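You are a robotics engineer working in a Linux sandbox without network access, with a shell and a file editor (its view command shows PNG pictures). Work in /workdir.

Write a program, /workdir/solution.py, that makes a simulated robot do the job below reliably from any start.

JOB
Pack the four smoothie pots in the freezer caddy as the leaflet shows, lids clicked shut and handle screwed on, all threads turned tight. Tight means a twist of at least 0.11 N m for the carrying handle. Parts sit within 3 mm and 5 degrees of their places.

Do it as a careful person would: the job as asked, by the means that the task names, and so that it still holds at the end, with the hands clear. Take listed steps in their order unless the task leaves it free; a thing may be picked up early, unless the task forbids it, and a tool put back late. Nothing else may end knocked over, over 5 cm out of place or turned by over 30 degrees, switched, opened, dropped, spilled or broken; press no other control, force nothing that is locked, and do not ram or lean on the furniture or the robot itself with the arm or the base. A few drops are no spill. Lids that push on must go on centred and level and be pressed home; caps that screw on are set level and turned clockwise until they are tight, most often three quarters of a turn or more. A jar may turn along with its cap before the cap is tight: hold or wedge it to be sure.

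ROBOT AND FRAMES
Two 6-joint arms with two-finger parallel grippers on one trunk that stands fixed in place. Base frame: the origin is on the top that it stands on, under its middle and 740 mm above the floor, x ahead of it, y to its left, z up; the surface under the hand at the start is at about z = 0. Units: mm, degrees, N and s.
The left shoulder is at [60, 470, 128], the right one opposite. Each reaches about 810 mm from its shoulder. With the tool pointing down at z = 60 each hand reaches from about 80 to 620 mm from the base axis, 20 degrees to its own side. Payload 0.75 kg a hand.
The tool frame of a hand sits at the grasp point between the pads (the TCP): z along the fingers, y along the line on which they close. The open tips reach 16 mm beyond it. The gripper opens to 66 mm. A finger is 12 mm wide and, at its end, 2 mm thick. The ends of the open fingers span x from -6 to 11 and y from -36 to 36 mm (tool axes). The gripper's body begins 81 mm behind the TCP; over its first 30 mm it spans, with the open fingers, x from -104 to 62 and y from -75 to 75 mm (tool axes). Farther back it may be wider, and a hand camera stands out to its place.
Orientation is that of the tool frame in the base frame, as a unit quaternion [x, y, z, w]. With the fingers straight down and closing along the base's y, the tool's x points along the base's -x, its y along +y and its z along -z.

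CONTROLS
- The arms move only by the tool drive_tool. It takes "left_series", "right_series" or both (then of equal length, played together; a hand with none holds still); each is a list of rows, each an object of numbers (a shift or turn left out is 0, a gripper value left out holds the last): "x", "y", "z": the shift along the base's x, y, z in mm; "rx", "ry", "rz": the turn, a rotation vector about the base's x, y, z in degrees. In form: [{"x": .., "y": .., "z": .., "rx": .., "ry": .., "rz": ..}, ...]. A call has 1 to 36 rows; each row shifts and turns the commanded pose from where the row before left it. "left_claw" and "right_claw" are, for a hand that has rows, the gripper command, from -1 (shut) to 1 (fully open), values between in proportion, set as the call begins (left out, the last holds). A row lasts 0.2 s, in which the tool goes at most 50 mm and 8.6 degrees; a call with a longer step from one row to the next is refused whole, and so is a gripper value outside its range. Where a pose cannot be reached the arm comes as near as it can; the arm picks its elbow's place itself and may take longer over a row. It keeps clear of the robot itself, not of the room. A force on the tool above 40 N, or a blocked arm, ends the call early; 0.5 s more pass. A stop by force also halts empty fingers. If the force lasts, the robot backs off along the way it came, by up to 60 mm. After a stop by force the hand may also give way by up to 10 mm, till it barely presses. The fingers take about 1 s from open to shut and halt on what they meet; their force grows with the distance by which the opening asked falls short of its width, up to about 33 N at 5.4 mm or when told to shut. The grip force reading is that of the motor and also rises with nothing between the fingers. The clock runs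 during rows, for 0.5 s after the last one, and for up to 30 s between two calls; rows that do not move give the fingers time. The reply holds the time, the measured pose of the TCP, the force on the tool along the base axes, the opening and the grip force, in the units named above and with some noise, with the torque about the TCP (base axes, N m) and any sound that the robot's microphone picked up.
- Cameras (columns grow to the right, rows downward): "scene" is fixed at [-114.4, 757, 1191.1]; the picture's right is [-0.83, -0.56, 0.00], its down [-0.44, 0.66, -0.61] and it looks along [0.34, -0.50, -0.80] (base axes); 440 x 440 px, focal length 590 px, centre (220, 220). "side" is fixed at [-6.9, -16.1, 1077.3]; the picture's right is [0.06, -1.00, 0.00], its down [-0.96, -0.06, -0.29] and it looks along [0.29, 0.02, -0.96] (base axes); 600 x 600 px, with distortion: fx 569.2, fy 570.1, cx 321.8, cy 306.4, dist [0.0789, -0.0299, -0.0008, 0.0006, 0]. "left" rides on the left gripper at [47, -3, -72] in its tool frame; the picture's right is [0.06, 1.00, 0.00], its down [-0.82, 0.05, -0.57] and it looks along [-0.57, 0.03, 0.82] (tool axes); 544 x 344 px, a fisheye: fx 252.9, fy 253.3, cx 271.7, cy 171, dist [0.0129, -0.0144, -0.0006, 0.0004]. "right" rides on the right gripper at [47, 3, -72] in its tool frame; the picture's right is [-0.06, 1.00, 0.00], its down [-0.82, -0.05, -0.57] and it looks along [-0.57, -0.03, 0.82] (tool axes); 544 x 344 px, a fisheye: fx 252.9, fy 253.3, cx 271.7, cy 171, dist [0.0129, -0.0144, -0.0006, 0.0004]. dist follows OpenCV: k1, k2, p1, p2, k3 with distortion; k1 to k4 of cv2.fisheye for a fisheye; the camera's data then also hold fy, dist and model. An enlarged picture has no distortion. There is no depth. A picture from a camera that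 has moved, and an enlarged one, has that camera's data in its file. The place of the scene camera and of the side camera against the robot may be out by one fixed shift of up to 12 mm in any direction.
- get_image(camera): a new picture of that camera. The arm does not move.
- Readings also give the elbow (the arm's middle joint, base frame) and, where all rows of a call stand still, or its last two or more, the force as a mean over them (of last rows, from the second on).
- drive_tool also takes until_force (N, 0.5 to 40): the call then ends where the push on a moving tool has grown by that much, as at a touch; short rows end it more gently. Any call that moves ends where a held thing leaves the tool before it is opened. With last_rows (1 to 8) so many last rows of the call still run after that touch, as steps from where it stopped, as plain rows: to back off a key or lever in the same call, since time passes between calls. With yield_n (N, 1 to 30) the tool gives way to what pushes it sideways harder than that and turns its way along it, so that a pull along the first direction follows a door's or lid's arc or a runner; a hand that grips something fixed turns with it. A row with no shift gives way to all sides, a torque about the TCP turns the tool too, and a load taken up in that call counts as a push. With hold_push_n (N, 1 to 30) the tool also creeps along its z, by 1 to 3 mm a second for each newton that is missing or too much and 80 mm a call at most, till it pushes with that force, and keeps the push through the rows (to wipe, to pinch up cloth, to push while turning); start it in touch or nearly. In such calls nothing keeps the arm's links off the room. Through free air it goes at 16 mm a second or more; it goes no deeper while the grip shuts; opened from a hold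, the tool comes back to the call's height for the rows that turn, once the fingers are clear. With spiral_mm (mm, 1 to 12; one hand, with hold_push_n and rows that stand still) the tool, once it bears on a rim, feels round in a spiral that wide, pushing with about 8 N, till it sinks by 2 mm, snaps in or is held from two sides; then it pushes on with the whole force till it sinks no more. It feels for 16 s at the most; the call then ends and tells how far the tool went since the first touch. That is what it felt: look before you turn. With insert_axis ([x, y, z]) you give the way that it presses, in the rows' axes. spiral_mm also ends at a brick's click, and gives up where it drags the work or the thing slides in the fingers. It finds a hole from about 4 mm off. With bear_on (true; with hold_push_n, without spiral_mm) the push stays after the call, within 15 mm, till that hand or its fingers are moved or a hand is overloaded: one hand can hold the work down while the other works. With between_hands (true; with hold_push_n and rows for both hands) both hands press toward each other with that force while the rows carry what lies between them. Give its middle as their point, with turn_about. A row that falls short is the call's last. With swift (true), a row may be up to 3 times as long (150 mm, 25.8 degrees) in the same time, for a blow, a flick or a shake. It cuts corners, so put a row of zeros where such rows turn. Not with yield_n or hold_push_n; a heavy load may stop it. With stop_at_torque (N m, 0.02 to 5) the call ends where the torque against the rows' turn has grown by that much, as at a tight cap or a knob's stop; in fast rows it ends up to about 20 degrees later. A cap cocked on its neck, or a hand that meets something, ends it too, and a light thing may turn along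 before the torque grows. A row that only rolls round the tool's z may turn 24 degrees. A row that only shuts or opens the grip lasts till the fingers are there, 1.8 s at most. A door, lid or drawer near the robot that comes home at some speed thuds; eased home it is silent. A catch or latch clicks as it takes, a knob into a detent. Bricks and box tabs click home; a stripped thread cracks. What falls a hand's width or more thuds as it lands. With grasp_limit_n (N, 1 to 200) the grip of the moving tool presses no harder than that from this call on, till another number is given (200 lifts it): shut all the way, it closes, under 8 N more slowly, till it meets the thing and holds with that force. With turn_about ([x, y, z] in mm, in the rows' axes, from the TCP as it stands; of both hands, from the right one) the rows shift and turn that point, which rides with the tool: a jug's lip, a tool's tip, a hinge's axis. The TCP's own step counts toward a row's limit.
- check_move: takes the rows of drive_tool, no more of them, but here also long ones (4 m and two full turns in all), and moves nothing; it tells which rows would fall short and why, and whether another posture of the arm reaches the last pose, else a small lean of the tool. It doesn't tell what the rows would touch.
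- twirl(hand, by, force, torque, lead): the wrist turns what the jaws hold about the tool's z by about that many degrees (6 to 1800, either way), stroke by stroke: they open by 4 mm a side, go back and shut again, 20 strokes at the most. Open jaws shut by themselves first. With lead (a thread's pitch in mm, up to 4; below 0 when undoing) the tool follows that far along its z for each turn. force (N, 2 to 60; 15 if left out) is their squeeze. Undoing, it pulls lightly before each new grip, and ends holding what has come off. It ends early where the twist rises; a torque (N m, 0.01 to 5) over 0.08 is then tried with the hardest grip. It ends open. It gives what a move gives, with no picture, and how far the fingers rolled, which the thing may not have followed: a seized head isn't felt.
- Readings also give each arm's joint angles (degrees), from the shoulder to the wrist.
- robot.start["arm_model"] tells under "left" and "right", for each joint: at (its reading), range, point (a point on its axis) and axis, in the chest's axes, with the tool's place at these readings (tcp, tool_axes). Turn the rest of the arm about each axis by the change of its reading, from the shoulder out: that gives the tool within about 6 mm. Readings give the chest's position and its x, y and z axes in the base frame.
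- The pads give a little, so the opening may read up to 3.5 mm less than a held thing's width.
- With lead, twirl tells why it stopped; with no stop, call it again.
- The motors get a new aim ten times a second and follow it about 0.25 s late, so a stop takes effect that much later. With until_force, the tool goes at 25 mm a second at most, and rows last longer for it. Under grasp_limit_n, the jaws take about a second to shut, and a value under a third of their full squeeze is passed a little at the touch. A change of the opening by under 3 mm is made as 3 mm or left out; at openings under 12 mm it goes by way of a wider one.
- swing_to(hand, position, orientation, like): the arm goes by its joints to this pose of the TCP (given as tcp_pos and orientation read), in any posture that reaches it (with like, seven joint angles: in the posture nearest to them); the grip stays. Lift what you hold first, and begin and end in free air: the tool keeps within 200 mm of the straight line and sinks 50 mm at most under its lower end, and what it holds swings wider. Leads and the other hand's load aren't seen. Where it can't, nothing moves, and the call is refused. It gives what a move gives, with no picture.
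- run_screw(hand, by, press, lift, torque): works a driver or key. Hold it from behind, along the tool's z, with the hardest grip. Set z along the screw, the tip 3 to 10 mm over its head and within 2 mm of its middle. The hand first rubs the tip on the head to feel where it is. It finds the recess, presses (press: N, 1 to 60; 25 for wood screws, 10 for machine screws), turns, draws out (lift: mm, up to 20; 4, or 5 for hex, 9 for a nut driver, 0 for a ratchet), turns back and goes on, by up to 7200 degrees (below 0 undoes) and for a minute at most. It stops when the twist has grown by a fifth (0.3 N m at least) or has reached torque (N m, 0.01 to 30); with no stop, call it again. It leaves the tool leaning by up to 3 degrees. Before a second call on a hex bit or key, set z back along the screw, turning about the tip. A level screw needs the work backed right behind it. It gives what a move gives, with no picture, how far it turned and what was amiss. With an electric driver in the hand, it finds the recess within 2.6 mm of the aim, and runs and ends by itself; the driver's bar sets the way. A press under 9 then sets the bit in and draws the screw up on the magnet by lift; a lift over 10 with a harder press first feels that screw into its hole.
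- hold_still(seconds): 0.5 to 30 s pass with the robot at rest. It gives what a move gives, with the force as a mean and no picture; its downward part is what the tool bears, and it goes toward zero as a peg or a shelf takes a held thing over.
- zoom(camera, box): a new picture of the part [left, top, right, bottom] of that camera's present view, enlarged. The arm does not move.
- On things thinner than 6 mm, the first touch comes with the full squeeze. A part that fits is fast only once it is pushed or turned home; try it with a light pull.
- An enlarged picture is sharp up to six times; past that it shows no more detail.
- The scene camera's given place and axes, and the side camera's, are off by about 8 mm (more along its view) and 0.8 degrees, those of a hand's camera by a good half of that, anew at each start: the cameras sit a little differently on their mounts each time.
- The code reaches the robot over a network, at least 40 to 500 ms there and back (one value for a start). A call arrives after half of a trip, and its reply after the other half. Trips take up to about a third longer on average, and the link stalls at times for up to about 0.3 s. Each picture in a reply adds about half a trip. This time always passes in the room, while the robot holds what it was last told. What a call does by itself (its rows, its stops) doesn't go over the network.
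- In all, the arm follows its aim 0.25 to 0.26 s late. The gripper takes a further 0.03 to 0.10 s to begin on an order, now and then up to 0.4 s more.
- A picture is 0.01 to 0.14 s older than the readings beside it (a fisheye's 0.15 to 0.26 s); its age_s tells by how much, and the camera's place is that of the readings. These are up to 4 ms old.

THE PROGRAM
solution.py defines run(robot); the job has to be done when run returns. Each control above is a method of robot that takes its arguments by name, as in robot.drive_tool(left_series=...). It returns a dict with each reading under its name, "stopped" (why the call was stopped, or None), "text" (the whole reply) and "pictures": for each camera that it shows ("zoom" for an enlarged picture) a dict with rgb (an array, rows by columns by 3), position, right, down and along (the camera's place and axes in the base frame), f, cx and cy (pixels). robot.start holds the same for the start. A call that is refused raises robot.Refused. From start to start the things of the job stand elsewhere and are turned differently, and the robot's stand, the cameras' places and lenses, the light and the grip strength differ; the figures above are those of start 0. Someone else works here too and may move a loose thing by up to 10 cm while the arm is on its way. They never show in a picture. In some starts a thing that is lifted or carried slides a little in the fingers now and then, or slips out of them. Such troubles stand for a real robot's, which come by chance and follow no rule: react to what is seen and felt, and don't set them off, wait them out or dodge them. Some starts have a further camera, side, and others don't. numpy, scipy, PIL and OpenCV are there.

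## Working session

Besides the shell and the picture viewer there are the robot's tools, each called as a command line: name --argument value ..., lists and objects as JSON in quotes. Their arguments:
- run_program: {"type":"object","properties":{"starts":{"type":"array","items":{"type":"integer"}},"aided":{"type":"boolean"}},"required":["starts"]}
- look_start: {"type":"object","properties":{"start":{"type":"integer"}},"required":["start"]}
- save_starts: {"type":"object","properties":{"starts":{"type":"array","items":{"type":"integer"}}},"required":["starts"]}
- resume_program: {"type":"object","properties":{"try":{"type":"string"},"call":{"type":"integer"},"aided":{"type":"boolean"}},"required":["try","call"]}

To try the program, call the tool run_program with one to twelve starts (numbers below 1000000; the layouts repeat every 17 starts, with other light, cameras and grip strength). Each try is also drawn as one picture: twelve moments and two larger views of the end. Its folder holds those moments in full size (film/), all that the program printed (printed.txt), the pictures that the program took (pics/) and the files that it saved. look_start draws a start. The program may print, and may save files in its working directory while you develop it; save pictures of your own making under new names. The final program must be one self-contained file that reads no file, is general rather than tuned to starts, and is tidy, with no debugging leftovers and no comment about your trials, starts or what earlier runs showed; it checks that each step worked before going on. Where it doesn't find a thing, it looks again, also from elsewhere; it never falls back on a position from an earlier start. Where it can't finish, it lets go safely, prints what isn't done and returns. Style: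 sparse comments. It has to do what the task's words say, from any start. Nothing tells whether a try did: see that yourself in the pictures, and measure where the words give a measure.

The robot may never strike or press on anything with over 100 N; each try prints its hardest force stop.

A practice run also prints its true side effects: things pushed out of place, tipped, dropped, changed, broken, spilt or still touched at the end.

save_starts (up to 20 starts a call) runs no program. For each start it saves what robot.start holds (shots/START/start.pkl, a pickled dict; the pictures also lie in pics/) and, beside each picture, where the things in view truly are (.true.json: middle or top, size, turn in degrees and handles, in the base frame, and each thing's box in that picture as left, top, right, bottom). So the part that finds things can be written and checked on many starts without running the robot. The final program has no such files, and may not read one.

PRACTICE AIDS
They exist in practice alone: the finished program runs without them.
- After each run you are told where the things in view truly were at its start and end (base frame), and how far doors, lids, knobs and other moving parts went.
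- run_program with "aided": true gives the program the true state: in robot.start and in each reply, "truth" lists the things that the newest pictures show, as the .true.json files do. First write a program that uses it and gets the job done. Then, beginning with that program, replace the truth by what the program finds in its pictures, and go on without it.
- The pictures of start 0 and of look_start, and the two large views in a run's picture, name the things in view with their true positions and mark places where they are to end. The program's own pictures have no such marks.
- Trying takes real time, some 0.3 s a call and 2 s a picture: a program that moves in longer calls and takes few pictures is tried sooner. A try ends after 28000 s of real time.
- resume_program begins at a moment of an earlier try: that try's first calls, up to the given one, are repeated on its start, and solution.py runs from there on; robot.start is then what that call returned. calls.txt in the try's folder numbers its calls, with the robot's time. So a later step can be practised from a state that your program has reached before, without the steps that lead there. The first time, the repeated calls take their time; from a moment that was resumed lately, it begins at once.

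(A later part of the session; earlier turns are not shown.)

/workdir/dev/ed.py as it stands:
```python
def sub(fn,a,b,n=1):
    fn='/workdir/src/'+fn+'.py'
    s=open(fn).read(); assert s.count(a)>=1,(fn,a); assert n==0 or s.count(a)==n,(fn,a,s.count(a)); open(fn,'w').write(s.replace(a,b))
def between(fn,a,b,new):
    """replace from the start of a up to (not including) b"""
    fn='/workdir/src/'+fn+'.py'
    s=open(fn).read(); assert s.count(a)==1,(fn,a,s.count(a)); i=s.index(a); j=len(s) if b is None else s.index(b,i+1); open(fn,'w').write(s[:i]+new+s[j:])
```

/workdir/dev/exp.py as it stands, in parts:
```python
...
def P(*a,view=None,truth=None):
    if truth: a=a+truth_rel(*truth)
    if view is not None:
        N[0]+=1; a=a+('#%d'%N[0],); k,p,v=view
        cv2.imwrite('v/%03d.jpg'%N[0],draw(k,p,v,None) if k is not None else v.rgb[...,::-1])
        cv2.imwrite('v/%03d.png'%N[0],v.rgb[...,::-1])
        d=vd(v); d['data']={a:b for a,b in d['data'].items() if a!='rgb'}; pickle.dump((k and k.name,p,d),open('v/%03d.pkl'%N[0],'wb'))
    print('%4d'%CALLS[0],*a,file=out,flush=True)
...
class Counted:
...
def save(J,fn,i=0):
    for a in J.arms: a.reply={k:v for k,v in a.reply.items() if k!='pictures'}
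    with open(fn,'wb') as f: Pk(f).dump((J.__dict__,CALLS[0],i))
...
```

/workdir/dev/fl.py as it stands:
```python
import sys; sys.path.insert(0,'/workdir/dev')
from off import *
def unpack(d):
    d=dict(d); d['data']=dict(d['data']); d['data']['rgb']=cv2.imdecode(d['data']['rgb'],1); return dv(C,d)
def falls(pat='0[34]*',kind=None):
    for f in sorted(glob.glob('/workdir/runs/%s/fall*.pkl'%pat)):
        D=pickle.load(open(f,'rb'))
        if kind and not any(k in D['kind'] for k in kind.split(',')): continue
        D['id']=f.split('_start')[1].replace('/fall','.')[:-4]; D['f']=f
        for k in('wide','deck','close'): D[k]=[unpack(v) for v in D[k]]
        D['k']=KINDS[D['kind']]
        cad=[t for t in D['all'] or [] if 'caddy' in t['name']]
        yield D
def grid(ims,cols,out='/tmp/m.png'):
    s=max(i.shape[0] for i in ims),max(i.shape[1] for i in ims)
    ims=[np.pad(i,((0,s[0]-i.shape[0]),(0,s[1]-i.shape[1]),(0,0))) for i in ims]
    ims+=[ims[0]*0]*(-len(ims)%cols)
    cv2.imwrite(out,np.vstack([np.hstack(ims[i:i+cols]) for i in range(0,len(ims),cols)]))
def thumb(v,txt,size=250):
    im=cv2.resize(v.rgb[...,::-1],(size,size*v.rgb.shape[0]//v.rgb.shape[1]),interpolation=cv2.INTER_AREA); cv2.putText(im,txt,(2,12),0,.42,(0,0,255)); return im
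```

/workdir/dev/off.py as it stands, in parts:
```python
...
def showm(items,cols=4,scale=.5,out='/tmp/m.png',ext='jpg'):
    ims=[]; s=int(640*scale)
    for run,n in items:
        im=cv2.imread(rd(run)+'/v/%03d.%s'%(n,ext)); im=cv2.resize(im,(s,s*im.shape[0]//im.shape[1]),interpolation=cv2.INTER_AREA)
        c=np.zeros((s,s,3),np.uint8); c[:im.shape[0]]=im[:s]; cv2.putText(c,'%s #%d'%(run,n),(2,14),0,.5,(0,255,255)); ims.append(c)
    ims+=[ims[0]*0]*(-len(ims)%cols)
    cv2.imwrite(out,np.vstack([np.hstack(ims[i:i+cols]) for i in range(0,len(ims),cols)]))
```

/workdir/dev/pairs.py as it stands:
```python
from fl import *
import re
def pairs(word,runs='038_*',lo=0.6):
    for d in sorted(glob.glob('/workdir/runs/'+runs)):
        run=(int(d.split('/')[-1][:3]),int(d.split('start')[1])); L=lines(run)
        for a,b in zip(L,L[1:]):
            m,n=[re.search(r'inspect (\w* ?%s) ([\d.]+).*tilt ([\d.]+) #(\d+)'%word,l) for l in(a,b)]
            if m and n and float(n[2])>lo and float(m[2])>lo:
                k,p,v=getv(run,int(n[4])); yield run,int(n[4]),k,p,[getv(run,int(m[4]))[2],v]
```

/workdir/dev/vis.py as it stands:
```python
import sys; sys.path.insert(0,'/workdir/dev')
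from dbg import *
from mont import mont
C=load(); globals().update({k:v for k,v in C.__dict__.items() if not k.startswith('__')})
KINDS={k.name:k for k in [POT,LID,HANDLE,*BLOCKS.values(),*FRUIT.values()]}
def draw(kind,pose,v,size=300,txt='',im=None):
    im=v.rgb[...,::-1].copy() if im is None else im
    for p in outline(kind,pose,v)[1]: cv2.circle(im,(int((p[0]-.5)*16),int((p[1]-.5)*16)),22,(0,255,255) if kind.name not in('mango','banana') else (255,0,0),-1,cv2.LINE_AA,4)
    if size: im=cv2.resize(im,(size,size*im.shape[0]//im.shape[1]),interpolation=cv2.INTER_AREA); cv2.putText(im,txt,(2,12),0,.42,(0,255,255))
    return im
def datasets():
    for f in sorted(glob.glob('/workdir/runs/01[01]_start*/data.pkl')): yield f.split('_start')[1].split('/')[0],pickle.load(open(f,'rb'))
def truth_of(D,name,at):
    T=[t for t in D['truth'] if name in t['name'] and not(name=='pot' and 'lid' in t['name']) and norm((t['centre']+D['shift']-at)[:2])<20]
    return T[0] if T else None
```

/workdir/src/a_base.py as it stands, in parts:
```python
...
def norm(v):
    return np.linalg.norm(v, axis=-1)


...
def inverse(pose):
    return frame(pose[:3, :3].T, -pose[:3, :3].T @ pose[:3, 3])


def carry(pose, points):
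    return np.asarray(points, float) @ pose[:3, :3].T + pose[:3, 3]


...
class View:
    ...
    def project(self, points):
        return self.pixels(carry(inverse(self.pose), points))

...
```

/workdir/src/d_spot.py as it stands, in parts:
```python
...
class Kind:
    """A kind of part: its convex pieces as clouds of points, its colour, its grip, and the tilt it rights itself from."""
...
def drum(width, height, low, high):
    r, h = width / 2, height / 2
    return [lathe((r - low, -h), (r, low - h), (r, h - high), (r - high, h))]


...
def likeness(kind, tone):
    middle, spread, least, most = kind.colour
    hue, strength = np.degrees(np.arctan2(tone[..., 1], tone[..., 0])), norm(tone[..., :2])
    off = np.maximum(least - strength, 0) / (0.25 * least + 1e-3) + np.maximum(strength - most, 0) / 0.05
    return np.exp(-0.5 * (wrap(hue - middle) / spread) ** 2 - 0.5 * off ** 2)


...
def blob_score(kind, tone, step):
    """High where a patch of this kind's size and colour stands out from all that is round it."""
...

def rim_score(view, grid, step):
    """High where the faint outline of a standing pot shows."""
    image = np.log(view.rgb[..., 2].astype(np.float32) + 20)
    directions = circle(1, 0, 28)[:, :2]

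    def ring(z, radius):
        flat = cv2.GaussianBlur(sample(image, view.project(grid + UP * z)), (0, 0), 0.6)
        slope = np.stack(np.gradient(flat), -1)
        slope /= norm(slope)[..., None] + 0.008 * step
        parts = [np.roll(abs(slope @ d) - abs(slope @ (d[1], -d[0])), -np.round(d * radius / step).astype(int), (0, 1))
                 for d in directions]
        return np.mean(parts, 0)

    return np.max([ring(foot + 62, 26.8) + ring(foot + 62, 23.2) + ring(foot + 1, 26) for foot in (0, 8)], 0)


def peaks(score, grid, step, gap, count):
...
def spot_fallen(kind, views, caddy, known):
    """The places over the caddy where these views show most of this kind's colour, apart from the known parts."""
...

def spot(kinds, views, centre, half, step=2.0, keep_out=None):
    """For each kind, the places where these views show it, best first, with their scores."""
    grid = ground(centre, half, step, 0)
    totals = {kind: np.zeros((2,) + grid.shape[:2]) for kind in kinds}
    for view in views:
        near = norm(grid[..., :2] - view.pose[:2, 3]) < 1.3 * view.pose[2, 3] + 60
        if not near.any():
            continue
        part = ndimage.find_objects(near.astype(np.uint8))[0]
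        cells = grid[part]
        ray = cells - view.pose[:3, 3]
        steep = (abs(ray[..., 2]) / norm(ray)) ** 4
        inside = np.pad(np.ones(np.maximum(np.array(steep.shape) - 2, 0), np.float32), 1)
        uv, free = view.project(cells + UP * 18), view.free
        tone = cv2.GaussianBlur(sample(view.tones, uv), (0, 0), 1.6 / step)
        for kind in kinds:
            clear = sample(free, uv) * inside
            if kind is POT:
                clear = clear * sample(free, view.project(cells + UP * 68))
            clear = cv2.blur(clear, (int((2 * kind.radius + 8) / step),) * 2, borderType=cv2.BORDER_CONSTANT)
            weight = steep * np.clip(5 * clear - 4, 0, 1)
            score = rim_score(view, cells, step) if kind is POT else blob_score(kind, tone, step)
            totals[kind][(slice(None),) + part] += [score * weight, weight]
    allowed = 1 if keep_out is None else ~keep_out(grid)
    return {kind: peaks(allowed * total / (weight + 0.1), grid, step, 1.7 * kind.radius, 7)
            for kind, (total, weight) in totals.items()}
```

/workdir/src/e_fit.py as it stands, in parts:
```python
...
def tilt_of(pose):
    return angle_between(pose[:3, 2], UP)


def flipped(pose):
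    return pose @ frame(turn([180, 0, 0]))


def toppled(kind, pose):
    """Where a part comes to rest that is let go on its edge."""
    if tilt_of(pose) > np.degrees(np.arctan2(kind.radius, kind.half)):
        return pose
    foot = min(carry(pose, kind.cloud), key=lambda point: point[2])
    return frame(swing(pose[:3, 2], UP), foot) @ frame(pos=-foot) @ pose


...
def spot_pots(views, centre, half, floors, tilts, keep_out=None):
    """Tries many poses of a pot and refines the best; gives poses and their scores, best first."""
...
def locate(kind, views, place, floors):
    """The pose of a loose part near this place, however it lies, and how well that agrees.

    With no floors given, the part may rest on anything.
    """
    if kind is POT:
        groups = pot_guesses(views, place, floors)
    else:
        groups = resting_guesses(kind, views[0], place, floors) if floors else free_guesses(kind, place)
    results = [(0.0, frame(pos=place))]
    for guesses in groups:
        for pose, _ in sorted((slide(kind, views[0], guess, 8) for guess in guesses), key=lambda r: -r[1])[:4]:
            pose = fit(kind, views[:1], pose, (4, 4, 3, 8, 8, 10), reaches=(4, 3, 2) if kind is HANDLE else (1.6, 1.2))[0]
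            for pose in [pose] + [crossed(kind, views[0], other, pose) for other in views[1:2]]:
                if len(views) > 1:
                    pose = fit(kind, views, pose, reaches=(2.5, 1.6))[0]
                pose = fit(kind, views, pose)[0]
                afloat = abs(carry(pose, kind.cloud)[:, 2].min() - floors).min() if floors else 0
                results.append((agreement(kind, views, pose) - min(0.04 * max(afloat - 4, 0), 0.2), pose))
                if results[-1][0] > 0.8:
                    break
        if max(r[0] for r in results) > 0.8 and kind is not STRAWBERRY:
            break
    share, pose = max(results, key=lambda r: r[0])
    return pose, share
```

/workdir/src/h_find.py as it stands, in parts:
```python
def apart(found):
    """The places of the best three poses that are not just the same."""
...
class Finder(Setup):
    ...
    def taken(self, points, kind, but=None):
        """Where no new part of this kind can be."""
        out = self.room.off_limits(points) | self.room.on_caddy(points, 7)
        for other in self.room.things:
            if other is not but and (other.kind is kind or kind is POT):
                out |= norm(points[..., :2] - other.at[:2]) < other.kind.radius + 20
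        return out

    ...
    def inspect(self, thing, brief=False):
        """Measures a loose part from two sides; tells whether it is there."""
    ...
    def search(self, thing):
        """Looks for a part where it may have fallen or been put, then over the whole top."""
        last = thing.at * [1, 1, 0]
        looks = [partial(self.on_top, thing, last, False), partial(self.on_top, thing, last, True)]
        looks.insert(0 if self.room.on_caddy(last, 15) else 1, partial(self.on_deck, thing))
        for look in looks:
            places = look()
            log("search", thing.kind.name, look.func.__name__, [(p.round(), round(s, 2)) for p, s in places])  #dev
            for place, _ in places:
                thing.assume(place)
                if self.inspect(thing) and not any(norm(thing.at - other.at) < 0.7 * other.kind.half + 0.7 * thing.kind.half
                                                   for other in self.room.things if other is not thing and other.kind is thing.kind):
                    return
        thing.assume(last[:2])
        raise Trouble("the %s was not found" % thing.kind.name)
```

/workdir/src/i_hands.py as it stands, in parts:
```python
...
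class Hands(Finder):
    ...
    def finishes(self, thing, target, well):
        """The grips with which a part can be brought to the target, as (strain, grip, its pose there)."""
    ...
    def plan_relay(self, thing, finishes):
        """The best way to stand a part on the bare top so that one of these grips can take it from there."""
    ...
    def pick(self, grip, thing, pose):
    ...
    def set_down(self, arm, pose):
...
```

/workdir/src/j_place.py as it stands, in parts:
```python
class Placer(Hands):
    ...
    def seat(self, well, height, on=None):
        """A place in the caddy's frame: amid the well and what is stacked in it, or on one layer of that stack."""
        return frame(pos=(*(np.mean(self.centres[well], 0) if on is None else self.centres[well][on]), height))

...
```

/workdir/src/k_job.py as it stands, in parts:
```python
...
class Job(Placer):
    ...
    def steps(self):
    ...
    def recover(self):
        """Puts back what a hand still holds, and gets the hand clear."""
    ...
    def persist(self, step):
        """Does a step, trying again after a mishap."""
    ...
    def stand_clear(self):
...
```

```bash
cd /workdir/dev && python - <<'E'
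from ed import *
sub('h_find','''        if kind is POT:
            return apart(spot_pots(views, centre, half, (0, BOARD), [*range(0, 90, 10)] + [90] * 9, keep_out))
        return spot([kind], views, centre, half, 2.0, keep_out)[kind][:3]
''','''        places = spot([kind], views, centre, half, 2.0, keep_out)[kind][:3]
        if kind is POT:
            toppled_pots = spot_pots(views, centre, half, (0, BOARD), [*range(10, 90, 10)] + [90] * 9, keep_out)
            return [found for found in places if found[1] > 0.7] + apart(toppled_pots)
        return places
''')
sub('h_find','''                if self.inspect(thing) and not any(norm(thing.at - other.at) < 0.7 * other.kind.half + 0.7 * thing.kind.half
                                                   for other in self.room.things if other is not thing and other.kind is thing.kind):
''','''                if self.inspect(thing) and all(norm(thing.at - other.at) > 1.4 * thing.kind.half for other in fellows):
''')
sub('h_find','''        last = thing.at * [1, 1, 0]
''','''        last = thing.at * [1, 1, 0]
        fellows = [other for other in self.room.things if other.kind is thing.kind and other is not thing]
''')
E
cat > t6.py <<'E'
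from pairs import *
for D in falls(kind='lid,block,kiwi,banana'):
    k=D['k']; c=np.array(D['truth']['centre'],float); cad=D['caddy']
    O=[o[:2,3] for n,o in D['others'] if n==k.name]
    oncad=abs(carry(inverse(cad),c)[:2]).max()<95
    if oncad:
        R=spot_fallen(k,D['deck'],cad,[]) if D['deck'] else []
    else:
        out=lambda p:(abs(carry(inverse(cad),p)[...,:2]).max(-1)<102)|np.any([norm(p[...,:2]-o)<k.radius+20 for o in O],0)
        R=spot([k],D['wide'],D['at'],200,2.0,out)[k][:3]
    print(D['id'],k.name,D['truth']['tilt'],'deck' if oncad else 'top',round(norm((c-D['at'])[:2])),[(round(norm(p[:2]-c[:2])),round(float(s),2)) for p,s in R])
E
python t6.py
```

```text
38.04 blueberry block 0 deck 6 [(2, 0.9), (28, 0.64), (30, 0.53)]
38.05 raspberry block 0 deck 5 [(5, 0.93), (26, 0.78), (31, 0.77)]
38.07 kiwi 0 top 17 [(1, 0.62), (87, 0.01), (104, 0.01)]
38.08 lid 0 top 240 [(423, 0.19), (282, 0.17), (349, 0.16)]
38.09 lid 91 top 71 [(126, 0.26), (252, 0.17), (213, 0.13)]
38.10 carrot block 96 deck 32 [(5, 0.84), (31, 0.54), (27, 0.53)]
39.05 carrot block 0 top 25 [(6, 0.68), (134, 0.04), (263, 0.03)]
39.06 lid 180 top 94 [(58, 0.67), (237, 0.32), (113, 0.23)]
39.07 banana 90 top 33 [(4, 0.38), (30, 0.07), (86, 0.07)]
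39.08 kiwi 0 top 12 [(4, 0.64), (204, 0.01), (218, 0.0)]
39.11 blueberry block 0 top 29 [(3, 0.72), (44, 0.01), (171, 0.0)]
43.09 lid 26 top 11 [(75, 0.27), (148, 0.18), (162, 0.09)]
43.10 spinach block 0 deck 3 [(3, 0.89), (31, 0.73), (25, 0.69)]
48.04 carrot block 0 top 23 [(5, 0.48), (203, 0.05), (163, 0.02)]
49.04 lid 0 top 79 [(3, 0.68), (173, 0.12), (190, 0.1)]
49.05 carrot block 96 top 41 [(1, 0.42), (151, 0.04), (267, 0.04)]
49.06 spinach block 0 top 73 [(3, 0.74), (206, 0.0), (34, 0.0)]
49.07 lid 180 top 87 [(5, 0.67), (217, 0.13), (66, 0.11)]
49.11 kiwi 0 deck 3 [(5, 0.67), (21, 0.63), (29, 0.55)]
50.04 kiwi 180 top 50 [(7, 0.81), (119, 0.0), (213, 0.0)]
50.06 raspberry block 0 top 32 [(7, 0.79), (37, 0.03), (56, 0.0)]
50.07 banana 0 deck 71 [(4, 0.89), (152, 0.65), (114, 0.63)]
50.08 lid 2 deck 4 [(5, 0.99), (133, 0.95), (91, 0.94)]
50.09 lid 168 top 25 [(4, 0.68), (173, 0.18), (225, 0.1)]
50.10 carrot block 96 deck 36 [(6, 0.83), (24, 0.53), (137, 0.48)]
50.11 lid 148 top 78 [(4, 0.59), (273, 0.38), (253, 0.25)]
```

```bash
cd /workdir/dev && python - <<'E'
from ed import *
sub('d_spot','def spot(kinds, views, centre, half, step=2.0, keep_out=None):','def spot(kinds, views, centre, half, step, keep_out, height=18):')
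sub('d_spot','view.project(cells + UP * 18), view.free','view.project(cells + UP * height), view.free')
sub('d_spot','''    allowed = 1 if keep_out is None else ~keep_out(grid)
    return {kind: peaks(allowed * total''','''    return {kind: peaks(~keep_out(grid) * total''')
sub('h_find','< other.kind.radius + 20','< (other.kind.radius + 20 if kind is POT else 25)')
E
cat > t6.py <<'E'
from pairs import *
for D in falls(kind='lid'):
    if D['id'] not in('38.09','43.09'): continue
    k=D['k']; c=np.array(D['truth']['centre'],float); cad=D['caddy']
    O=[o[:2,3] for n,o in D['others'] if n==k.name]
    out=lambda p:(abs(carry(inverse(cad),p)[...,:2]).max(-1)<102)|np.any([norm(p[...,:2]-o)<25 for o in O],0)
    R=spot([k],D['wide'],D['at'],200,2.0,out)[k][:3]
    print(D['id'],[(round(norm(p[:2]-c[:2])),round(float(s),2)) for p,s in R])
    for r in (6,13,17,20):
      for h in (30,45):
        k=Kind('x',drum(2*r,10,0,0),LID.colour)
        R=spot([k],D['wide'],D['at'],200,2.0,out,h)[k][:4]
        print(r,h,[(round(norm(p[:2]-c[:2])),round(float(s),2)) for p,s in R])
    if D['id']=='38.09': grid([v.rgb[...,::-1] for v in D['wide']],3)
E
python t6.py
```

```text
38.09 [(126, 0.26), (252, 0.17), (213, 0.13)]
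6 30 [(238, 0.15), (216, 0.15), (241, 0.14), (210, 0.13)]
6 45 [(205, 0.17), (231, 0.15), (209, 0.14), (232, 0.13)]
13 30 [(238, 0.15), (213, 0.11), (210, 0.11), (111, 0.1)]
13 45 [(231, 0.15), (204, 0.15), (207, 0.12), (117, 0.12)]
17 30 [(238, 0.15), (211, 0.12), (220, 0.1), (207, 0.09)]
17 45 [(232, 0.14), (202, 0.13), (205, 0.13), (116, 0.1)]
20 30 [(249, 0.17), (207, 0.12), (221, 0.11), (118, 0.11)]
20 45 [(242, 0.2), (114, 0.13), (202, 0.12), (214, 0.1)]
43.09 [(1, 0.33), (75, 0.27), (148, 0.18)]
6 30 [(174, 0.25), (263, 0.24), (160, 0.19), (157, 0.16)]
6 45 [(246, 0.42), (260, 0.33), (168, 0.31), (251, 0.25)]
13 30 [(262, 0.21), (173, 0.2), (160, 0.18), (123, 0.16)]
13 45 [(244, 0.28), (257, 0.23), (166, 0.22), (156, 0.21)]
17 30 [(159, 0.27), (123, 0.23), (138, 0.22), (170, 0.2)]
17 45 [(154, 0.28), (134, 0.27), (252, 0.27), (121, 0.27)]
20 30 [(125, 0.29), (159, 0.25), (140, 0.2), (9, 0.14)]
20 45 [(123, 0.32), (134, 0.29), (153, 0.29), (251, 0.26)]
```

View /tmp/m.png

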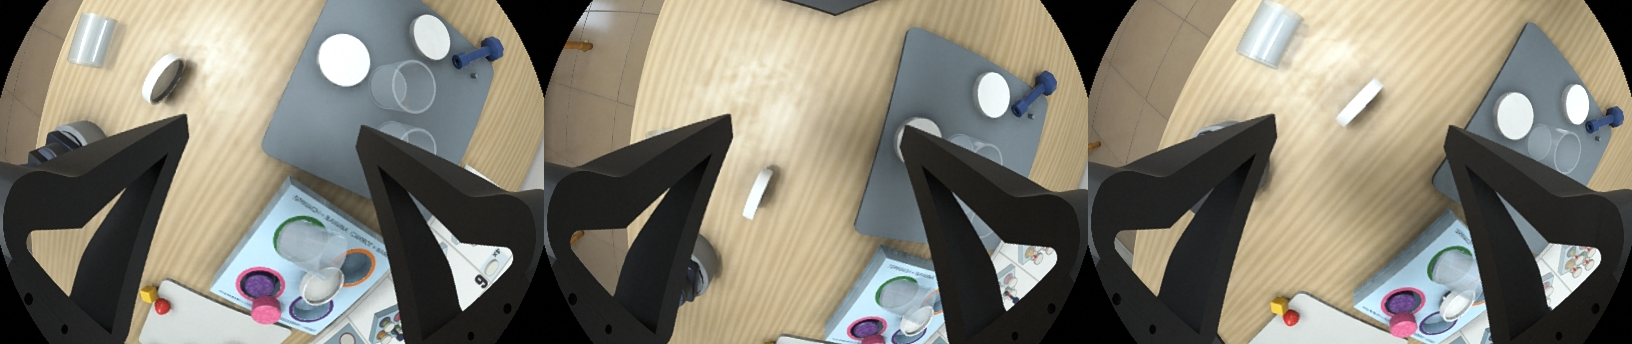

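```bash
cd /workdir/dev && python - <<'E'
from ed import *
sub('d_spot','''def rim_score(''','''def strip_score(tone, step):
    """High on a narrow white strip, as a lid on its edge makes."""
    blue = tone[..., 1] + tone[..., 2] / 0.3
    strip = cv2.morphologyEx(blue, cv2.MORPH_TOPHAT, np.ones((int(32 / step),) * 2, np.uint8))
    return cv2.blur(likeness(LID, tone) * np.minimum(strip, 0.5), (int(14 / step),) * 2)


def rim_score(''')
sub('d_spot','''            score = rim_score(view, cells, step) if kind is POT else blob_score(kind, tone, step)
''','''            if kind is POT:
                score = rim_score(view, cells, step)
            else:
                score = strip_score(tone, step) if kind is LID and height > LID.radius else blob_score(kind, tone, step)
''')
sub('h_find','''        return places
''','''        if kind in (LID, HANDLE):
            standing = spot([kind], views, centre, half, 2.0, keep_out, 50 if kind is LID else 92)[kind]
            places = places[:1] + standing[:2] + places[1:]
        return places
''',1) if False else None
sub('h_find','''apart(toppled_pots)
        return places
''','''apart(toppled_pots)
        if kind in (LID, HANDLE):
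            places[1:1] = spot([kind], views, centre, half, 2.0, keep_out, 50 if kind is LID else 92)[kind][:2]
        return places
''')
E
cat > t6.py <<'E'
from pairs import *
for D in falls(kind='lid'):
    if D['id'] not in('38.09','43.09'): continue
    k=D['k']; c=np.array(D['truth']['centre'],float); cad=D['caddy']
    O=[o[:2,3] for n,o in D['others'] if n==k.name]
    out=lambda p:(abs(carry(inverse(cad),p)[...,:2]).max(-1)<102)|np.any([norm(p[...,:2]-o)<25 for o in O],0)
    for h in (35,45,50):
        R=spot([k],D['wide'],D['at'],200,2.0,out,h)[k][:4]
        print(D['id'],h,[(round(norm(p[:2]-c[:2])),round(float(s),2)) for p,s in R])
        if D['id']=='38.09':
            p,s=locate(k,D['close'][:1],np.r_[R[0][0],12],(0,8)); print(s,p[:3,3]-c)
E
python t6.py
```

```text
38.09 35 [(19, 0.28), (183, 0.22), (121, 0.15), (283, 0.12)]
0.5892794814192261 [ 3.29 -5.16 -7.71]
38.09 45 [(13, 0.27), (181, 0.23), (280, 0.23), (183, 0.18)]
0.805354883562717 [ 4.57 -2.07 -2.68]
38.09 50 [(9, 0.27), (277, 0.24), (179, 0.23), (182, 0.21)]
0.7445136635719223 [ 4.16 -2.99 -4.37]
43.09 35 [(150, 0.32), (86, 0.28), (20, 0.23), (63, 0.18)]
43.09 45 [(147, 0.29), (83, 0.28), (20, 0.21), (174, 0.16)]
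43.09 50 [(145, 0.3), (82, 0.27), (20, 0.2), (174, 0.18)]
```

```bash
cd /workdir/dev && python - <<'E'
from ed import *
sub('h_find','''50 if kind is LID else 92)[kind][:2]''','''52 if kind is LID else 92)[kind][:3]''')
E
cat >> exp.py <<'E'
def mess(J,thing,stages):
    for i in range(stages):
        P('MESS',thing.kind.name,i)
        if not J.inspect(thing): J.search(thing)
        thing.pose=flipped(thing.pose)
        if tilt_of(thing.pose)<30: break
        fin=J.finishes(thing,J.seat('green',RIM+3),'green'); r=J.plan_relay(thing,fin)
        if r[0]==np.inf: P('no relay'); return
        _,grip,pose,down=r; P('  relay',grip.arm.side,grip.lean,down[:3,3],tilt_of(down))
        J.pick(grip,thing,pose); J.set_down(grip.arm,down); thing.pose=flipped(toppled(thing.kind,down))
def messy(robot,what,stop=99):
    J=Job(Counted(robot)); J.persist(J.calibrate); J.persist(J.take_stock)
    for k,n,stages in what:
        try: mess(J,[t for t in J.room.things if t.kind is k][n],stages)
        except Trouble as e:
            P('TROUBLE in mess',e); J.recover()
    save(J,'m02.pkl',2); P('messed')
    for i,(name,f) in enumerate(J.steps()):
        if i<2: continue
        if i>=stop: break
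        P('=== STEP',i,name,'t=%.0f'%max(a.reply.get('clock',0) for a in J.arms),'real %.0f'%(time.time()-T0)); save(J,'s%02d.pkl'%i,i)
        try: J.persist(f)
        except Trouble as e: P('FAILED',name,e); break
        except Exception as e: P('FAILED',traceback.format_exc()); break
    J.stand_clear(); save(J,'end.pkl',i); P('end',J.doubts)
E
cat > ../solution.py <<'E'
import sys; sys.path.insert(0,'/workdir/dev')
from exp import *
def run(robot): messy(robot,[(POT,0,1),(POT,1,2),(LID,0,2),(KIWI,0,2),(BANANA,0,2),(BLOCKS['pink'],0,1)])
E
```

```text
(no output)
```

run_program --starts '[0,14,16]'

```text
start 0: the program ran to its end; ended at 2908 s after 1572 calls; force stops 0; side effects: none; picture: runs/040_start0/film.png
truly, at the start (base frame, mm): freezer caddy middle [251.0, 6.0, 24.0], turned -170.0 degrees; freezer pot middle [467.0, 333.0, 39.0], turned 172.0 degrees; frozen spinach block middle [237.0, -195.0, 19.0], turned -163.0 degrees; banana chunk middle [346.0, -229.0, 20.0], turned -16.0 degrees; freezer pot middle [440.0, 180.0, 39.0], turned -90.0 degrees; frozen carrot block middle [298.0, -317.0, 19.0], turned 88.0 degrees; mango cube middle [133.0, -161.0, 11.0], turned 3.0 degrees; freezer pot middle [350.0, 270.0, 39.0], turned -90.0 degrees; frozen raspberry block middle [467.0, -186.0, 19.0], turned -164.0 degrees; hulled strawberry middle [420.0, -296.0, 22.0], turned 130.0 degrees; freezer pot middle [350.0, 197.0, 39.0], turned 68.0 degrees; frozen blueberry block middle [437.0, -370.0, 16.0], turned -41.0 degrees; kiwi chunk middle [369.0, -340.0, 17.0], turned -179.0 degrees; pot lid middle [342.0, 385.0, 14.0], turned 6.0 degrees; pot lid middle [209.0, 365.0, 13.0], turned 175.0 degrees; pot lid middle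 [199.0, 265.0, 11.0], turned 100.0 degrees
truly, at the end (base frame, mm): freezer caddy middle [251.0, 6.0, 24.0], turned -170.0 degrees; freezer pot middle [200.0, 43.0, 45.0], turned -103.0 degrees; frozen spinach block middle [301.0, -30.0, 29.0], turned -159.0 degrees; banana chunk middle [303.0, -32.0, 52.0], turned -12.0 degrees; freezer pot middle [287.0, 57.0, 45.0], turned -93.0 degrees; frozen carrot block middle [216.0, -46.0, 29.0], turned 124.0 degrees; mango cube middle [216.0, -47.0, 51.0], turned 9.0 degrees; freezer pot middle [215.0, -45.0, 45.0], turned 28.0 degrees; frozen raspberry block middle [286.0, 57.0, 29.0], turned 86.0 degrees; hulled strawberry middle [286.0, 57.0, 54.0], turned 175.0 degrees; freezer pot middle [301.0, -30.0, 45.0], turned 48.0 degrees; frozen blueberry block middle [199.0, 42.0, 29.0], turned -126.0 degrees; kiwi chunk middle [201.0, 42.0, 49.0], turned -43.0 degrees; pot lid middle [200.0, 43.0, 75.0], turned -9.0 degrees; pot lid middle [287.0, 57.0, 75.0], turned 154.0 degrees; pot lid middle [301.0, -30.0, 75.0], turned 163.0 degrees

start 14: the program ran to its end; ended at 1942 s after 1114 calls; force stops 0; side effects: none; picture: runs/040_start14/film.png
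truly, at the start (base frame, mm): freezer caddy middle [355.0, 6.0, 24.0], turned -91.0 degrees; freezer pot middle [457.0, 264.0, 39.0], turned 138.0 degrees; frozen spinach block middle [286.0, -353.0, 19.0], turned -104.0 degrees; banana chunk middle [433.0, -182.0, 20.0], turned -60.0 degrees; freezer pot middle [440.0, 180.0, 39.0], turned -90.0 degrees; frozen carrot block middle [329.0, -219.0, 19.0], turned 13.0 degrees; mango cube middle [275.0, -165.0, 19.0], turned -90.0 degrees; freezer pot middle [353.0, 255.0, 39.0], turned -61.0 degrees; frozen raspberry block middle [233.0, -237.0, 19.0], turned 134.0 degrees; hulled strawberry middle [482.0, -352.0, 17.0], turned -161.0 degrees; freezer pot middle [344.0, 166.0, 39.0], turned 129.0 degrees; frozen blueberry block middle [386.0, -336.0, 19.0], turned -86.0 degrees; kiwi chunk middle [317.0, -274.0, 17.0], turned -6.0 degrees; pot lid middle [361.0, 408.0, 14.0], turned -100.0 degrees; pot lid middle [229.0, 417.0, 11.0], turned -110.0 degrees; pot lid middle [232.0, 294.0, 14.0], turned 104.0 degrees
truly, at the end (base frame, mm):

start 16: the program ran to its end; ended at 2015 s after 1060 calls; force stops 0; side effects: none; picture: runs/040_start16/film.png
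truly, at the start (base frame, mm): freezer caddy middle [344.0, 53.0, 24.0], turned -86.0 degrees; freezer pot middle [498.0, 315.0, 37.0], turned -167.0 degrees; frozen spinach block middle [253.0, -253.0, 19.0], turned -21.0 degrees; banana chunk middle [300.0, -322.0, 16.0], turned -108.0 degrees; freezer pot middle [440.0, 230.0, 39.0], turned -90.0 degrees; frozen carrot block middle [365.0, -111.0, 19.0], turned -165.0 degrees; mango cube middle [275.0, -115.0, 19.0], turned -90.0 degrees; freezer pot middle [350.0, 320.0, 39.0], turned -90.0 degrees; frozen raspberry block middle [376.0, -179.0, 19.0], turned -139.0 degrees; hulled strawberry middle [325.0, -261.0, 22.0], turned 145.0 degrees; freezer pot middle [350.0, 230.0, 39.0], turned -90.0 degrees; frozen blueberry block middle [390.0, -319.0, 17.0], turned -179.0 degrees; kiwi chunk middle [433.0, -186.0, 17.0], turned -179.0 degrees; pot lid middle [361.0, 435.0, 14.0], turned -27.0 degrees; pot lid middle [236.0, 446.0, 13.0], turned 114.0 degrees; pot lid middle [241.0, 319.0, 14.0], turned -78.0 degrees
truly, at the end (base frame, mm): freezer caddy middle [344.0, 53.0, 24.0], turned -86.0 degrees; freezer pot middle [391.0, 13.0, 45.0], turned -165.0 degrees; frozen spinach block middle [385.0, 100.0, 29.0], turned -149.0 degrees; banana chunk middle [176.0, -30.0, 14.0], turned -166.0 degrees; freezer pot middle [304.0, 6.0, 45.0], turned -57.0 degrees; frozen carrot block middle [391.0, 12.0, 29.0], turned -160.0 degrees; mango cube middle [275.0, -115.0, 19.0], turned -90.0 degrees; freezer pot middle [297.0, 95.0, 45.0], turned -170.0 degrees; frozen raspberry block middle [298.0, 95.0, 29.0], turned -61.0 degrees; hulled strawberry middle [325.0, -261.0, 22.0], turned 145.0 degrees; freezer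 pot middle [385.0, 100.0, 45.0], turned -100.0 degrees; frozen blueberry block middle [303.0, 7.0, 29.0], turned -116.0 degrees; kiwi chunk middle [102.0, -71.0, 16.0], turned 52.0 degrees; pot lid middle [152.0, 35.0, 6.0], turned -160.0 degrees; pot lid middle [236.0, 446.0, 13.0], turned 114.0 degrees; pot lid middle [241.0, 319.0, 14.0], turned -78.0 degrees
```

```bash
cd /workdir; for s in 0 14 16; do echo "#### $s"; grep -E "MESS|relay [lr]|TROUBLE|FAILED|flipped|search|messed|no relay|plan.*relay [-0-9]|^ *[0-9]+ end|Error" runs/040_start$s/out.txt | cut -c1-190 | head -62; done
```

```text
#### 0
  86 MESS pot 0
  90   relay left -120 [280.   490.    36.78] 65.00000000005343
 116 MESS pot 0
 121   relay left -120 [105.   245.    36.78] 65.00000000005345
 142 MESS pot 1
 147   relay left -40 [105.  140.   30.2] 0.00011459665254114654
 167 MESS lid 0
 172   relay left -136 [420.   455.    29.65] 90.0
 196 MESS lid 1
 201   relay left -32 [105.   245.     6.15] 0.00011459665254114654
 225 MESS kiwi 0
 231   relay right -128 [ 420.  -490.    15.9] 90.0
 253 MESS kiwi 1
 257   relay right 56 [ 455.  -490.     9.2] 0.00011459347208369784
 277 MESS banana 0
 282   relay right -128 [ 350.   -455.     13.95] 90.0
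 304 MESS banana 1
 308   flipped 89.83254707505925
 308   relay right 56 [ 385.   -455.     12.05] 0.00011459665254114654
 329 MESS raspberry block 0
 334   relay right -128 [ 315.  -490.    20.4] 90.0
 360 messed
 411 plan pot direct inf False relay 19.46182116600067 ('left', -120, array([175.  , 175.  ,  36.78]), np.float64(65.00000000005345))
 445 search pot on_top [(array([180., 183.,  26.]), np.float64(0.57)), (array([190., 133.,  24.]), np.float64(0.41)), (array([118., 296.,  25.]), np.float64(0.38))]
 525 plan pot direct 5.275937169714445 ('left', 48) relay 3.62378676990674 ('left', 48, array([ 175. , -245. ,   30.2]), np.float64(0.00011459665254114654))
 649   flipped 95.64844867021696
 649 plan raspberry block direct 7.340868263616619 ('right', 48) relay 4.717702672522474 ('right', -40, array([ 525.  , -455.  ,   11.05]), np.float64(0.00011459665254114654))
 746 plan blueberry block direct 0.4647722012328951 ('right', 0) relay 1.2443271251600971 ('right', 0, array([105.  , -70.  ,  11.05]), np.float64(0.00011459665254114654))
 819   flipped 179.99987038096344
 819 plan banana direct inf False relay 20.34645264543012 ('right', -128, array([ 350.  , -490.  ,   13.95]), np.float64(90.0))
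 844   flipped 90.35785783833414
 844 plan banana direct inf False relay 6.813234705731645 ('right', 56, array([ 385.  , -455.  ,   12.05]), np.float64(0.00011459665254114654))
1024   flipped 179.9998835013424
1024 plan kiwi direct inf False relay 20.34008535154834 ('right', -128, array([ 385. , -455. ,   15.9]), np.float64(90.0))
1053   flipped 90.36767733191375
1053 plan kiwi direct inf False relay 6.2678142496998515 ('right', 56, array([ 455. , -455. ,    9.2]), np.float64(0.00011459665254114654))
1233   flipped 179.99986861036606
1233 plan lid direct inf False relay 21.318407365318873 ('right', -136, array([ 385.  , -455.  ,   29.65]), np.float64(90.0))
1273 search lid on_top [(array([ 359., -467.]), 0.67), (array([ 351., -483.]), 0.27), (array([ 349., -589.]), 0.12), (array([ 309., -371.]), 0.1), (array([ 451., -331.]), 0.06), (array([ 345
1277   flipped 179.999827829606
1277 plan lid direct inf False relay 21.09926022361195 ('right', -128, array([ 350.  , -455.  ,   29.65]), np.float64(90.0))
1305   flipped 90.93535092893386
1443 plan handle direct inf False relay 4.031205924304909 ('left', 56, array([455., 455.,  50.]), np.float64(0.00011459665254114654))
1572 end []
#### 14
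  86 MESS pot 0
  90   relay left -120 [105.   175.    36.78] 65.00000000005343
 111 MESS pot 0
 116   relay left -120 [315.   490.    36.78] 65.00000000005343
 135 MESS pot 1
 140   relay left -56 [280.   490.    34.34] 10.000000000649868
 163 MESS lid 0
 168   relay left -128 [140.    70.    29.65] 90.0
 189 MESS lid 1
 198 search lid on_top [(array([150.,  36.]), 0.68), (array([260., 150.]), 0.41), (array([ 252., -102.]), 0.32), (array([222., 184.]), 0.18), (array([104., 172.]), 0.39), (array([248., 152.]
 202   flipped 179.99985160048448
 202 MESS kiwi 0
 208   relay right 144 [175.  -70.   15.9] 90.0
 233 MESS kiwi 1
 237   flipped 90.60787405845298
 237   relay left -48 [140.   315.    12.56] 14.000000000459622
 259 MESS banana 0
 265   relay right -128 [175.   -70.    13.95] 90.0
 290 MESS banana 1
 294   relay right -48 [175.   -70.    14.73] 14.000000000459622
 317 MESS raspberry block 0
 322   relay left -128 [525.  490.   20.4] 90.0
 351 messed
 435 plan pot direct 6.023409330811939 ('left', 48) relay 3.9499645834170267 ('left', 56, array([140. , 140. ,  30.2]), np.float64(0.00011459665254114654))
 479 search pot on_top [(array([225., 469.]), 1.31), (array([224., 471.,  36.]), np.float64(0.68)), (array([203., 579.,  25.]), np.float64(0.43)), (array([176., 573.,  36.]), np.float64(0.4)
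 697 plan raspberry block direct inf False relay 4.612428057125005 ('left', 56, array([560.  , 490.  ,  11.05]), np.float64(0.00011459665254114654))
 801 TROUBLE the blueberry block does not sit right in the fingers
 859 TROUBLE the blueberry block does not sit right in the fingers
 911 TROUBLE the blueberry block is not in its place
 972 TROUBLE the blueberry block is not in its place
1017 TROUBLE the blueberry block does not sit right in the fingers
1035 plan blueberry block direct 2.4000587745221305 ('right', -8) relay 2.3618577339256936 ('right', 0, array([ 105.  , -105.  ,   11.05]), np.float64(0.00011459665254114654))
1097 TROUBLE the blueberry block does not sit right in the fingers
1097 FAILED blueberry block in its pot the blueberry block does not sit right in the fingers
1114 end []
#### 16
  86 MESS pot 0
  90   relay left -120 [105.   175.    36.78] 65.00000000005343
 111 MESS pot 0
 116   relay left -128 [140.   70.   26.5] 90.0
 138 MESS pot 1
 142   relay left -64 [560.   490.    34.34] 10.000000000649905
 163 MESS lid 0
 168   relay left -128 [140.    70.    29.65] 90.0
 197 MESS lid 1
 201   flipped 90.34595660462948
 201   relay left -56 [140.    70.    13.14] 14.000000000459622
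 210 TROUBLE in mess the lid is not between the fingers
 212 MESS kiwi 0
 218   relay right -128 [105.  -70.   15.9] 90.0
 242 MESS kiwi 1
 246   flipped 90.80125633991393
 246 no relay
 246 MESS banana 0
 251   relay right 128 [175.   -35.    13.95] 90.0
 271 MESS banana 1
 275   relay right -72 [175.   -35.    16.53] 28.000000000215554
 297 MESS raspberry block 0
 303   relay left -128 [175.  245.   20.4] 90.0
 328 messed
 454 plan pot direct inf False relay 7.52036164170666 ('left', 72, array([ 70.  , 280.  ,  37.44]), np.float64(20.000000000314866))
 527 plan pot direct inf False relay 18.75910796266939 ('left', -120, array([ 70.  , 280.  ,  36.78]), np.float64(65.00000000005343))
 560 search pot on_top [(array([ 74., 314.]), 0.75), (array([ 74., 306.,  27.]), np.float64(0.51)), (array([ 22., 326.,  31.]), np.float64(0.4)), (array([ 49., 317.,  49.]), np.float64(0.34)
 564 plan pot direct inf False relay 18.9599718094415 ('left', -80, array([ 70.  , 280.  ,  37.44]), np.float64(20.000000000314866))
 712 plan raspberry block direct inf False relay 6.400789634933867 ('left', 56, array([140.  , 175.  ,  11.05]), np.float64(0.00011459665254114654))
 768 plan blueberry block direct 0.6496758995653762 ('right', 0) relay 0.693088802524343 ('right', 0, array([ 455.  , -385.  ,   11.05]), np.float64(0.00011459665254114654))
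 843   flipped 179.99988141763282
 843 plan banana direct inf False relay 25.405014490314382 ('right', -128, array([175.  , -35.  ,  13.95]), np.float64(90.0))
 870 plan banana direct inf False relay 7.89203650529071 ('left', -72, array([ 70.  , 280.  ,  16.53]), np.float64(28.00000000021554))
 882 TROUBLE a pose is out of the left arm's reach
 901 plan banana direct inf False relay 7.890820876844944 ('left', -72, array([ 70.  , 280.  ,  16.53]), np.float64(28.00000000021554))
 918 TROUBLE a pose is out of the left arm's reach
 937 plan banana direct inf False relay 7.891191994271294 ('left', -72, array([ 70.  , 280.  ,  16.53]), np.float64(28.00000000021554))
 950 TROUBLE a pose is out of the left arm's reach
 969 plan banana direct inf False relay 7.886378396236113 ('left', -72, array([ 70.  , 280.  ,  16.53]), np.float64(28.00000000021554))
 984 TROUBLE a pose is out of the left arm's reach
1003 plan banana direct inf False relay 7.884825184014703 ('left', -72, array([ 70.  , 280.  ,  16.53]), np.float64(28.00000000021554))
1015 TROUBLE a pose is out of the left arm's reach
1034 plan banana direct inf False relay 7.878667686010763 ('left', -72, array([ 70.  , 280.  ,  16.53]), np.float64(28.00000000021554))
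1046 TROUBLE a pose is out of the left arm's reach
1046 FAILED banana in its pot a pose is out of the left arm's reach
1060 end []
```

```bash
cd /workdir; awk '$1>=770 && $1<=915' runs/040_start14/out.txt | grep -v "caddy [0-9]" | cut -c1-170 | head -70
```

```text
 772   gripped [ 0.16  0.69  0.23  0.05  0.05 -0.1 ] w 37.5 [ 21.31  10.29 115.79   1.6   53.9    1.6 ]
 773   reference 0.41 [-0.4  -0.14 -0.18  0.   -0.    0.  ] #134
 776   in hand 0.41 w 37.5 [-0.12 -0.02 -0.03  0.   -0.    0.  ] #135
 776   load at [ 3.    0.95 29.95]
 781   in hand 0.38 w 37.5 [-0.11 -0.01 -0.03  0.   -0.    0.  ] #136
 781   load at [ 0.34  0.73 12.24]
 781   lined up [-0.6   0.39 -0.18 -0.16  0.52  0.02] [59.34 30.4  68.46  1.29 80.76  1.88]
 787   in hand 0.51 w 38.3 [-1.78 -0.03 -0.96  0.   -0.    0.  ] #137
 787   load at [-2.14  1.12  5.47]
 796   in hand 0.18 w 39.4 [ 0.27 -0.04  0.14  0.    0.   -0.  ] #138
 796   load at [ 1.8  -0.31 -1.31]
 801   in hand 0.16 w 39.4 [ 0.24 -0.03  0.13  0.    0.   -0.  ] #139
 801 TROUBLE the blueberry block does not sit right in the fingers
 805   in hand 0.15 w 39.4 [ 0.24 -0.07  0.12  0.    0.    0.  ] #140
 808   set down [-2.14 -0.06  0.4   0.24 -0.64 -0.22] [ 21.37  10.79 114.68   1.69  55.19   1.1 ]
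 817   inspect blueberry block 0.91 [ 391.43 -339.34   17.6 ] tilt 0.8 #141
 819   inspect blueberry block 0.68 [ 390.89 -339.22   18.41] tilt 1.9 #142
 819 plan blueberry block direct 0.7137419320821508 ('right', 8) relay inf False
 821   above 0.82 [ 0.25  0.9  -0.77 -0.05 -0.01 -0.02] #143
 828   gripped [-0.56  0.49 -0.85 -0.18 -0.21 -0.18] w 37.5 [ 21.1    6.51 121.42   2.2   44.21   0.9 ]
 829   reference 0.5 [-0.41 -0.04 -0.16  0.    0.   -0.  ] #144
 832   in hand 0.44 w 37.5 [-0.26  0.   -0.1  -0.   -0.   -0.  ] #145
 832   load at [ 1.98 -1.65 28.45]
 835   in hand 0.42 w 37.5 [-0.25 -0.02 -0.09  0.   -0.   -0.  ] #146
 835   load at [ 0.78 -0.74 12.66]
 835   lined up [ 0.73  0.95 -0.6  -0.64  0.01  0.03] [59.13 24.19 78.86  2.09 68.56  1.47]
 841   in hand 0.58 w 38.1 [-0.68 -0.09 -0.35  0.    0.   -0.  ] #147
 841   load at [-0.6   0.92  4.77]
 850   SLID [  0.09  -0.08 -10.     0.    -0.    -0.  ]
 850   SLID [-0.25 -0.62 -8.43 -0.    0.   -0.  ]
 850   in hand 0.29 w 39.2 [0. 0. 0. 0. 0. 0.] #148
 850   load at [ 0.85 -0.97 -9.04]
 859   in hand 0.2 w 39.2 [-0.25 -0.05 -0.11 -0.    0.    0.  ] #149
 859 TROUBLE the blueberry block does not sit right in the fingers
 863   in hand 0.17 w 39.2 [-0.19 -0.04 -0.08 -0.    0.    0.  ] #150
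 865   set down [ 0.13  0.63  0.07  0.41 -0.55 -0.14] [ 21.38   5.61 120.18   1.49  46.98   1.6 ]
 874   inspect blueberry block 0.91 [ 390.37 -340.43   18.16] tilt 0.4 #151
 876   inspect blueberry block 0.65 [ 389.88 -340.39   18.69] tilt 1.8 #152
 876 plan blueberry block direct 0.8392059095428455 ('right', -8) relay inf False
 878   above 0.91 [ 0.26  0.46 -0.93 -0.01  0.01 -0.  ] #153
 889   gripped [ 0.22  0.78 -0.59  0.01  0.21 -0.17] w 37.0 [ 21.13  15.31 108.4    1.32  64.1    1.5 ]
 890   reference 0.35 [-1.3  -0.02 -0.63  0.   -0.    0.  ] #154
 893   in hand 0.35 w 37.0 [-0.07 -0.04 -0.01  0.   -0.    0.  ] #155
 893   load at [ 0.34 -0.76 29.14]
 895   in hand 0.34 w 37.0 [-0.06  0.02 -0.01  0.    0.    0.  ] #156
 895   load at [-0.44 -0.25 11.93]
 895   lined up [ 0.21 -0.48  0.12  0.07 -0.16 -0.04] [59.3  37.75 55.97  1.62 94.26  1.85]
 901   in hand 0.47 w 38.9 [-1.4  -0.13 -0.75  0.   -0.    0.  ] #157
 901   load at [0.03 0.88 1.26]
 904   in hand 0.41 w 39.2 [-1.44 -0.05 -0.77  0.   -0.   -0.  ] #158
 904   load at [0.04 0.01 0.27]
 904   lined up [ 0.07  0.02 -0.27  0.08  0.27 -0.36] [59.47 37.54 59.09  1.26 91.18  1.7 ]
 911   under pot 0.44 [1.11 0.6 ]
 911   seated blueberry block 0.26 [0.94 2.1  0.03] tilt 0.6 yaw 0.1 right -8 #159
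 911 TROUBLE the blueberry block is not in its place
```

```bash
cd /workdir/dev && python -c "
from off import *
showm([((40,14),n) for n in (132,134,136,137,138,139,148,159)],4,.62)"; grep -n "inspect blueberry" ../runs/040_start14/out.txt | head -4; awk '$1>=911 && $1<=975' ../runs/040_start14/out.txt | grep -v "caddy [0-9]" | cut -c1-140 | head -14
```

```text
311: 762   inspect blueberry block 0.9 [ 387.86 -339.45   17.13] tilt 0.4 #131
312: 764   inspect blueberry block 0.7 [ 387.18 -339.32   18.29] tilt 1.3 #132
335: 817   inspect blueberry block 0.91 [ 391.43 -339.34   17.6 ] tilt 0.8 #141
336: 819   inspect blueberry block 0.68 [ 390.89 -339.22   18.41] tilt 1.9 #142
 911   under pot 0.44 [1.11 0.6 ]
 911   seated blueberry block 0.26 [0.94 2.1  0.03] tilt 0.6 yaw 0.1 right -8 #159
 911 TROUBLE the blueberry block is not in its place
 919   under pot 0.42 [1.08 0.59]
 919   seated blueberry block 0.22 [-0.77  1.42  0.03] tilt 0.2 yaw 1.1 right -8 #160
 921   inspect blueberry block 0.92 [317.51 -44.99  86.64] tilt 4.2 #161
 923   inspect blueberry block 0.8 [316.85 -44.58  87.91] tilt 3.8 #162
 923 plan blueberry block direct 1.2796941655818446 ('right', 0) relay inf False
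 925   above 0.94 [ 0.12  0.6  -0.87 -0.    0.01  0.  ] #163
 930   gripped [ 0.21  0.   -0.4   0.1  -0.24  0.1 ] w 37.3 [58.59 30.37 68.97  1.7  80.78  1.8 ]
 931   reference 0.43 [-0.4   0.04 -0.17  0.   -0.    0.  ] #164
 934   in hand 0.44 w 37.3 [-0.02 -0.02  0.02  0.   -0.   -0.  ] #165
 934   load at [ 3.44 -2.63 28.59]
 939   in hand 0.44 w 37.3 [-0.   -0.02  0.03  0.   -0.   -0.  ] #166
```

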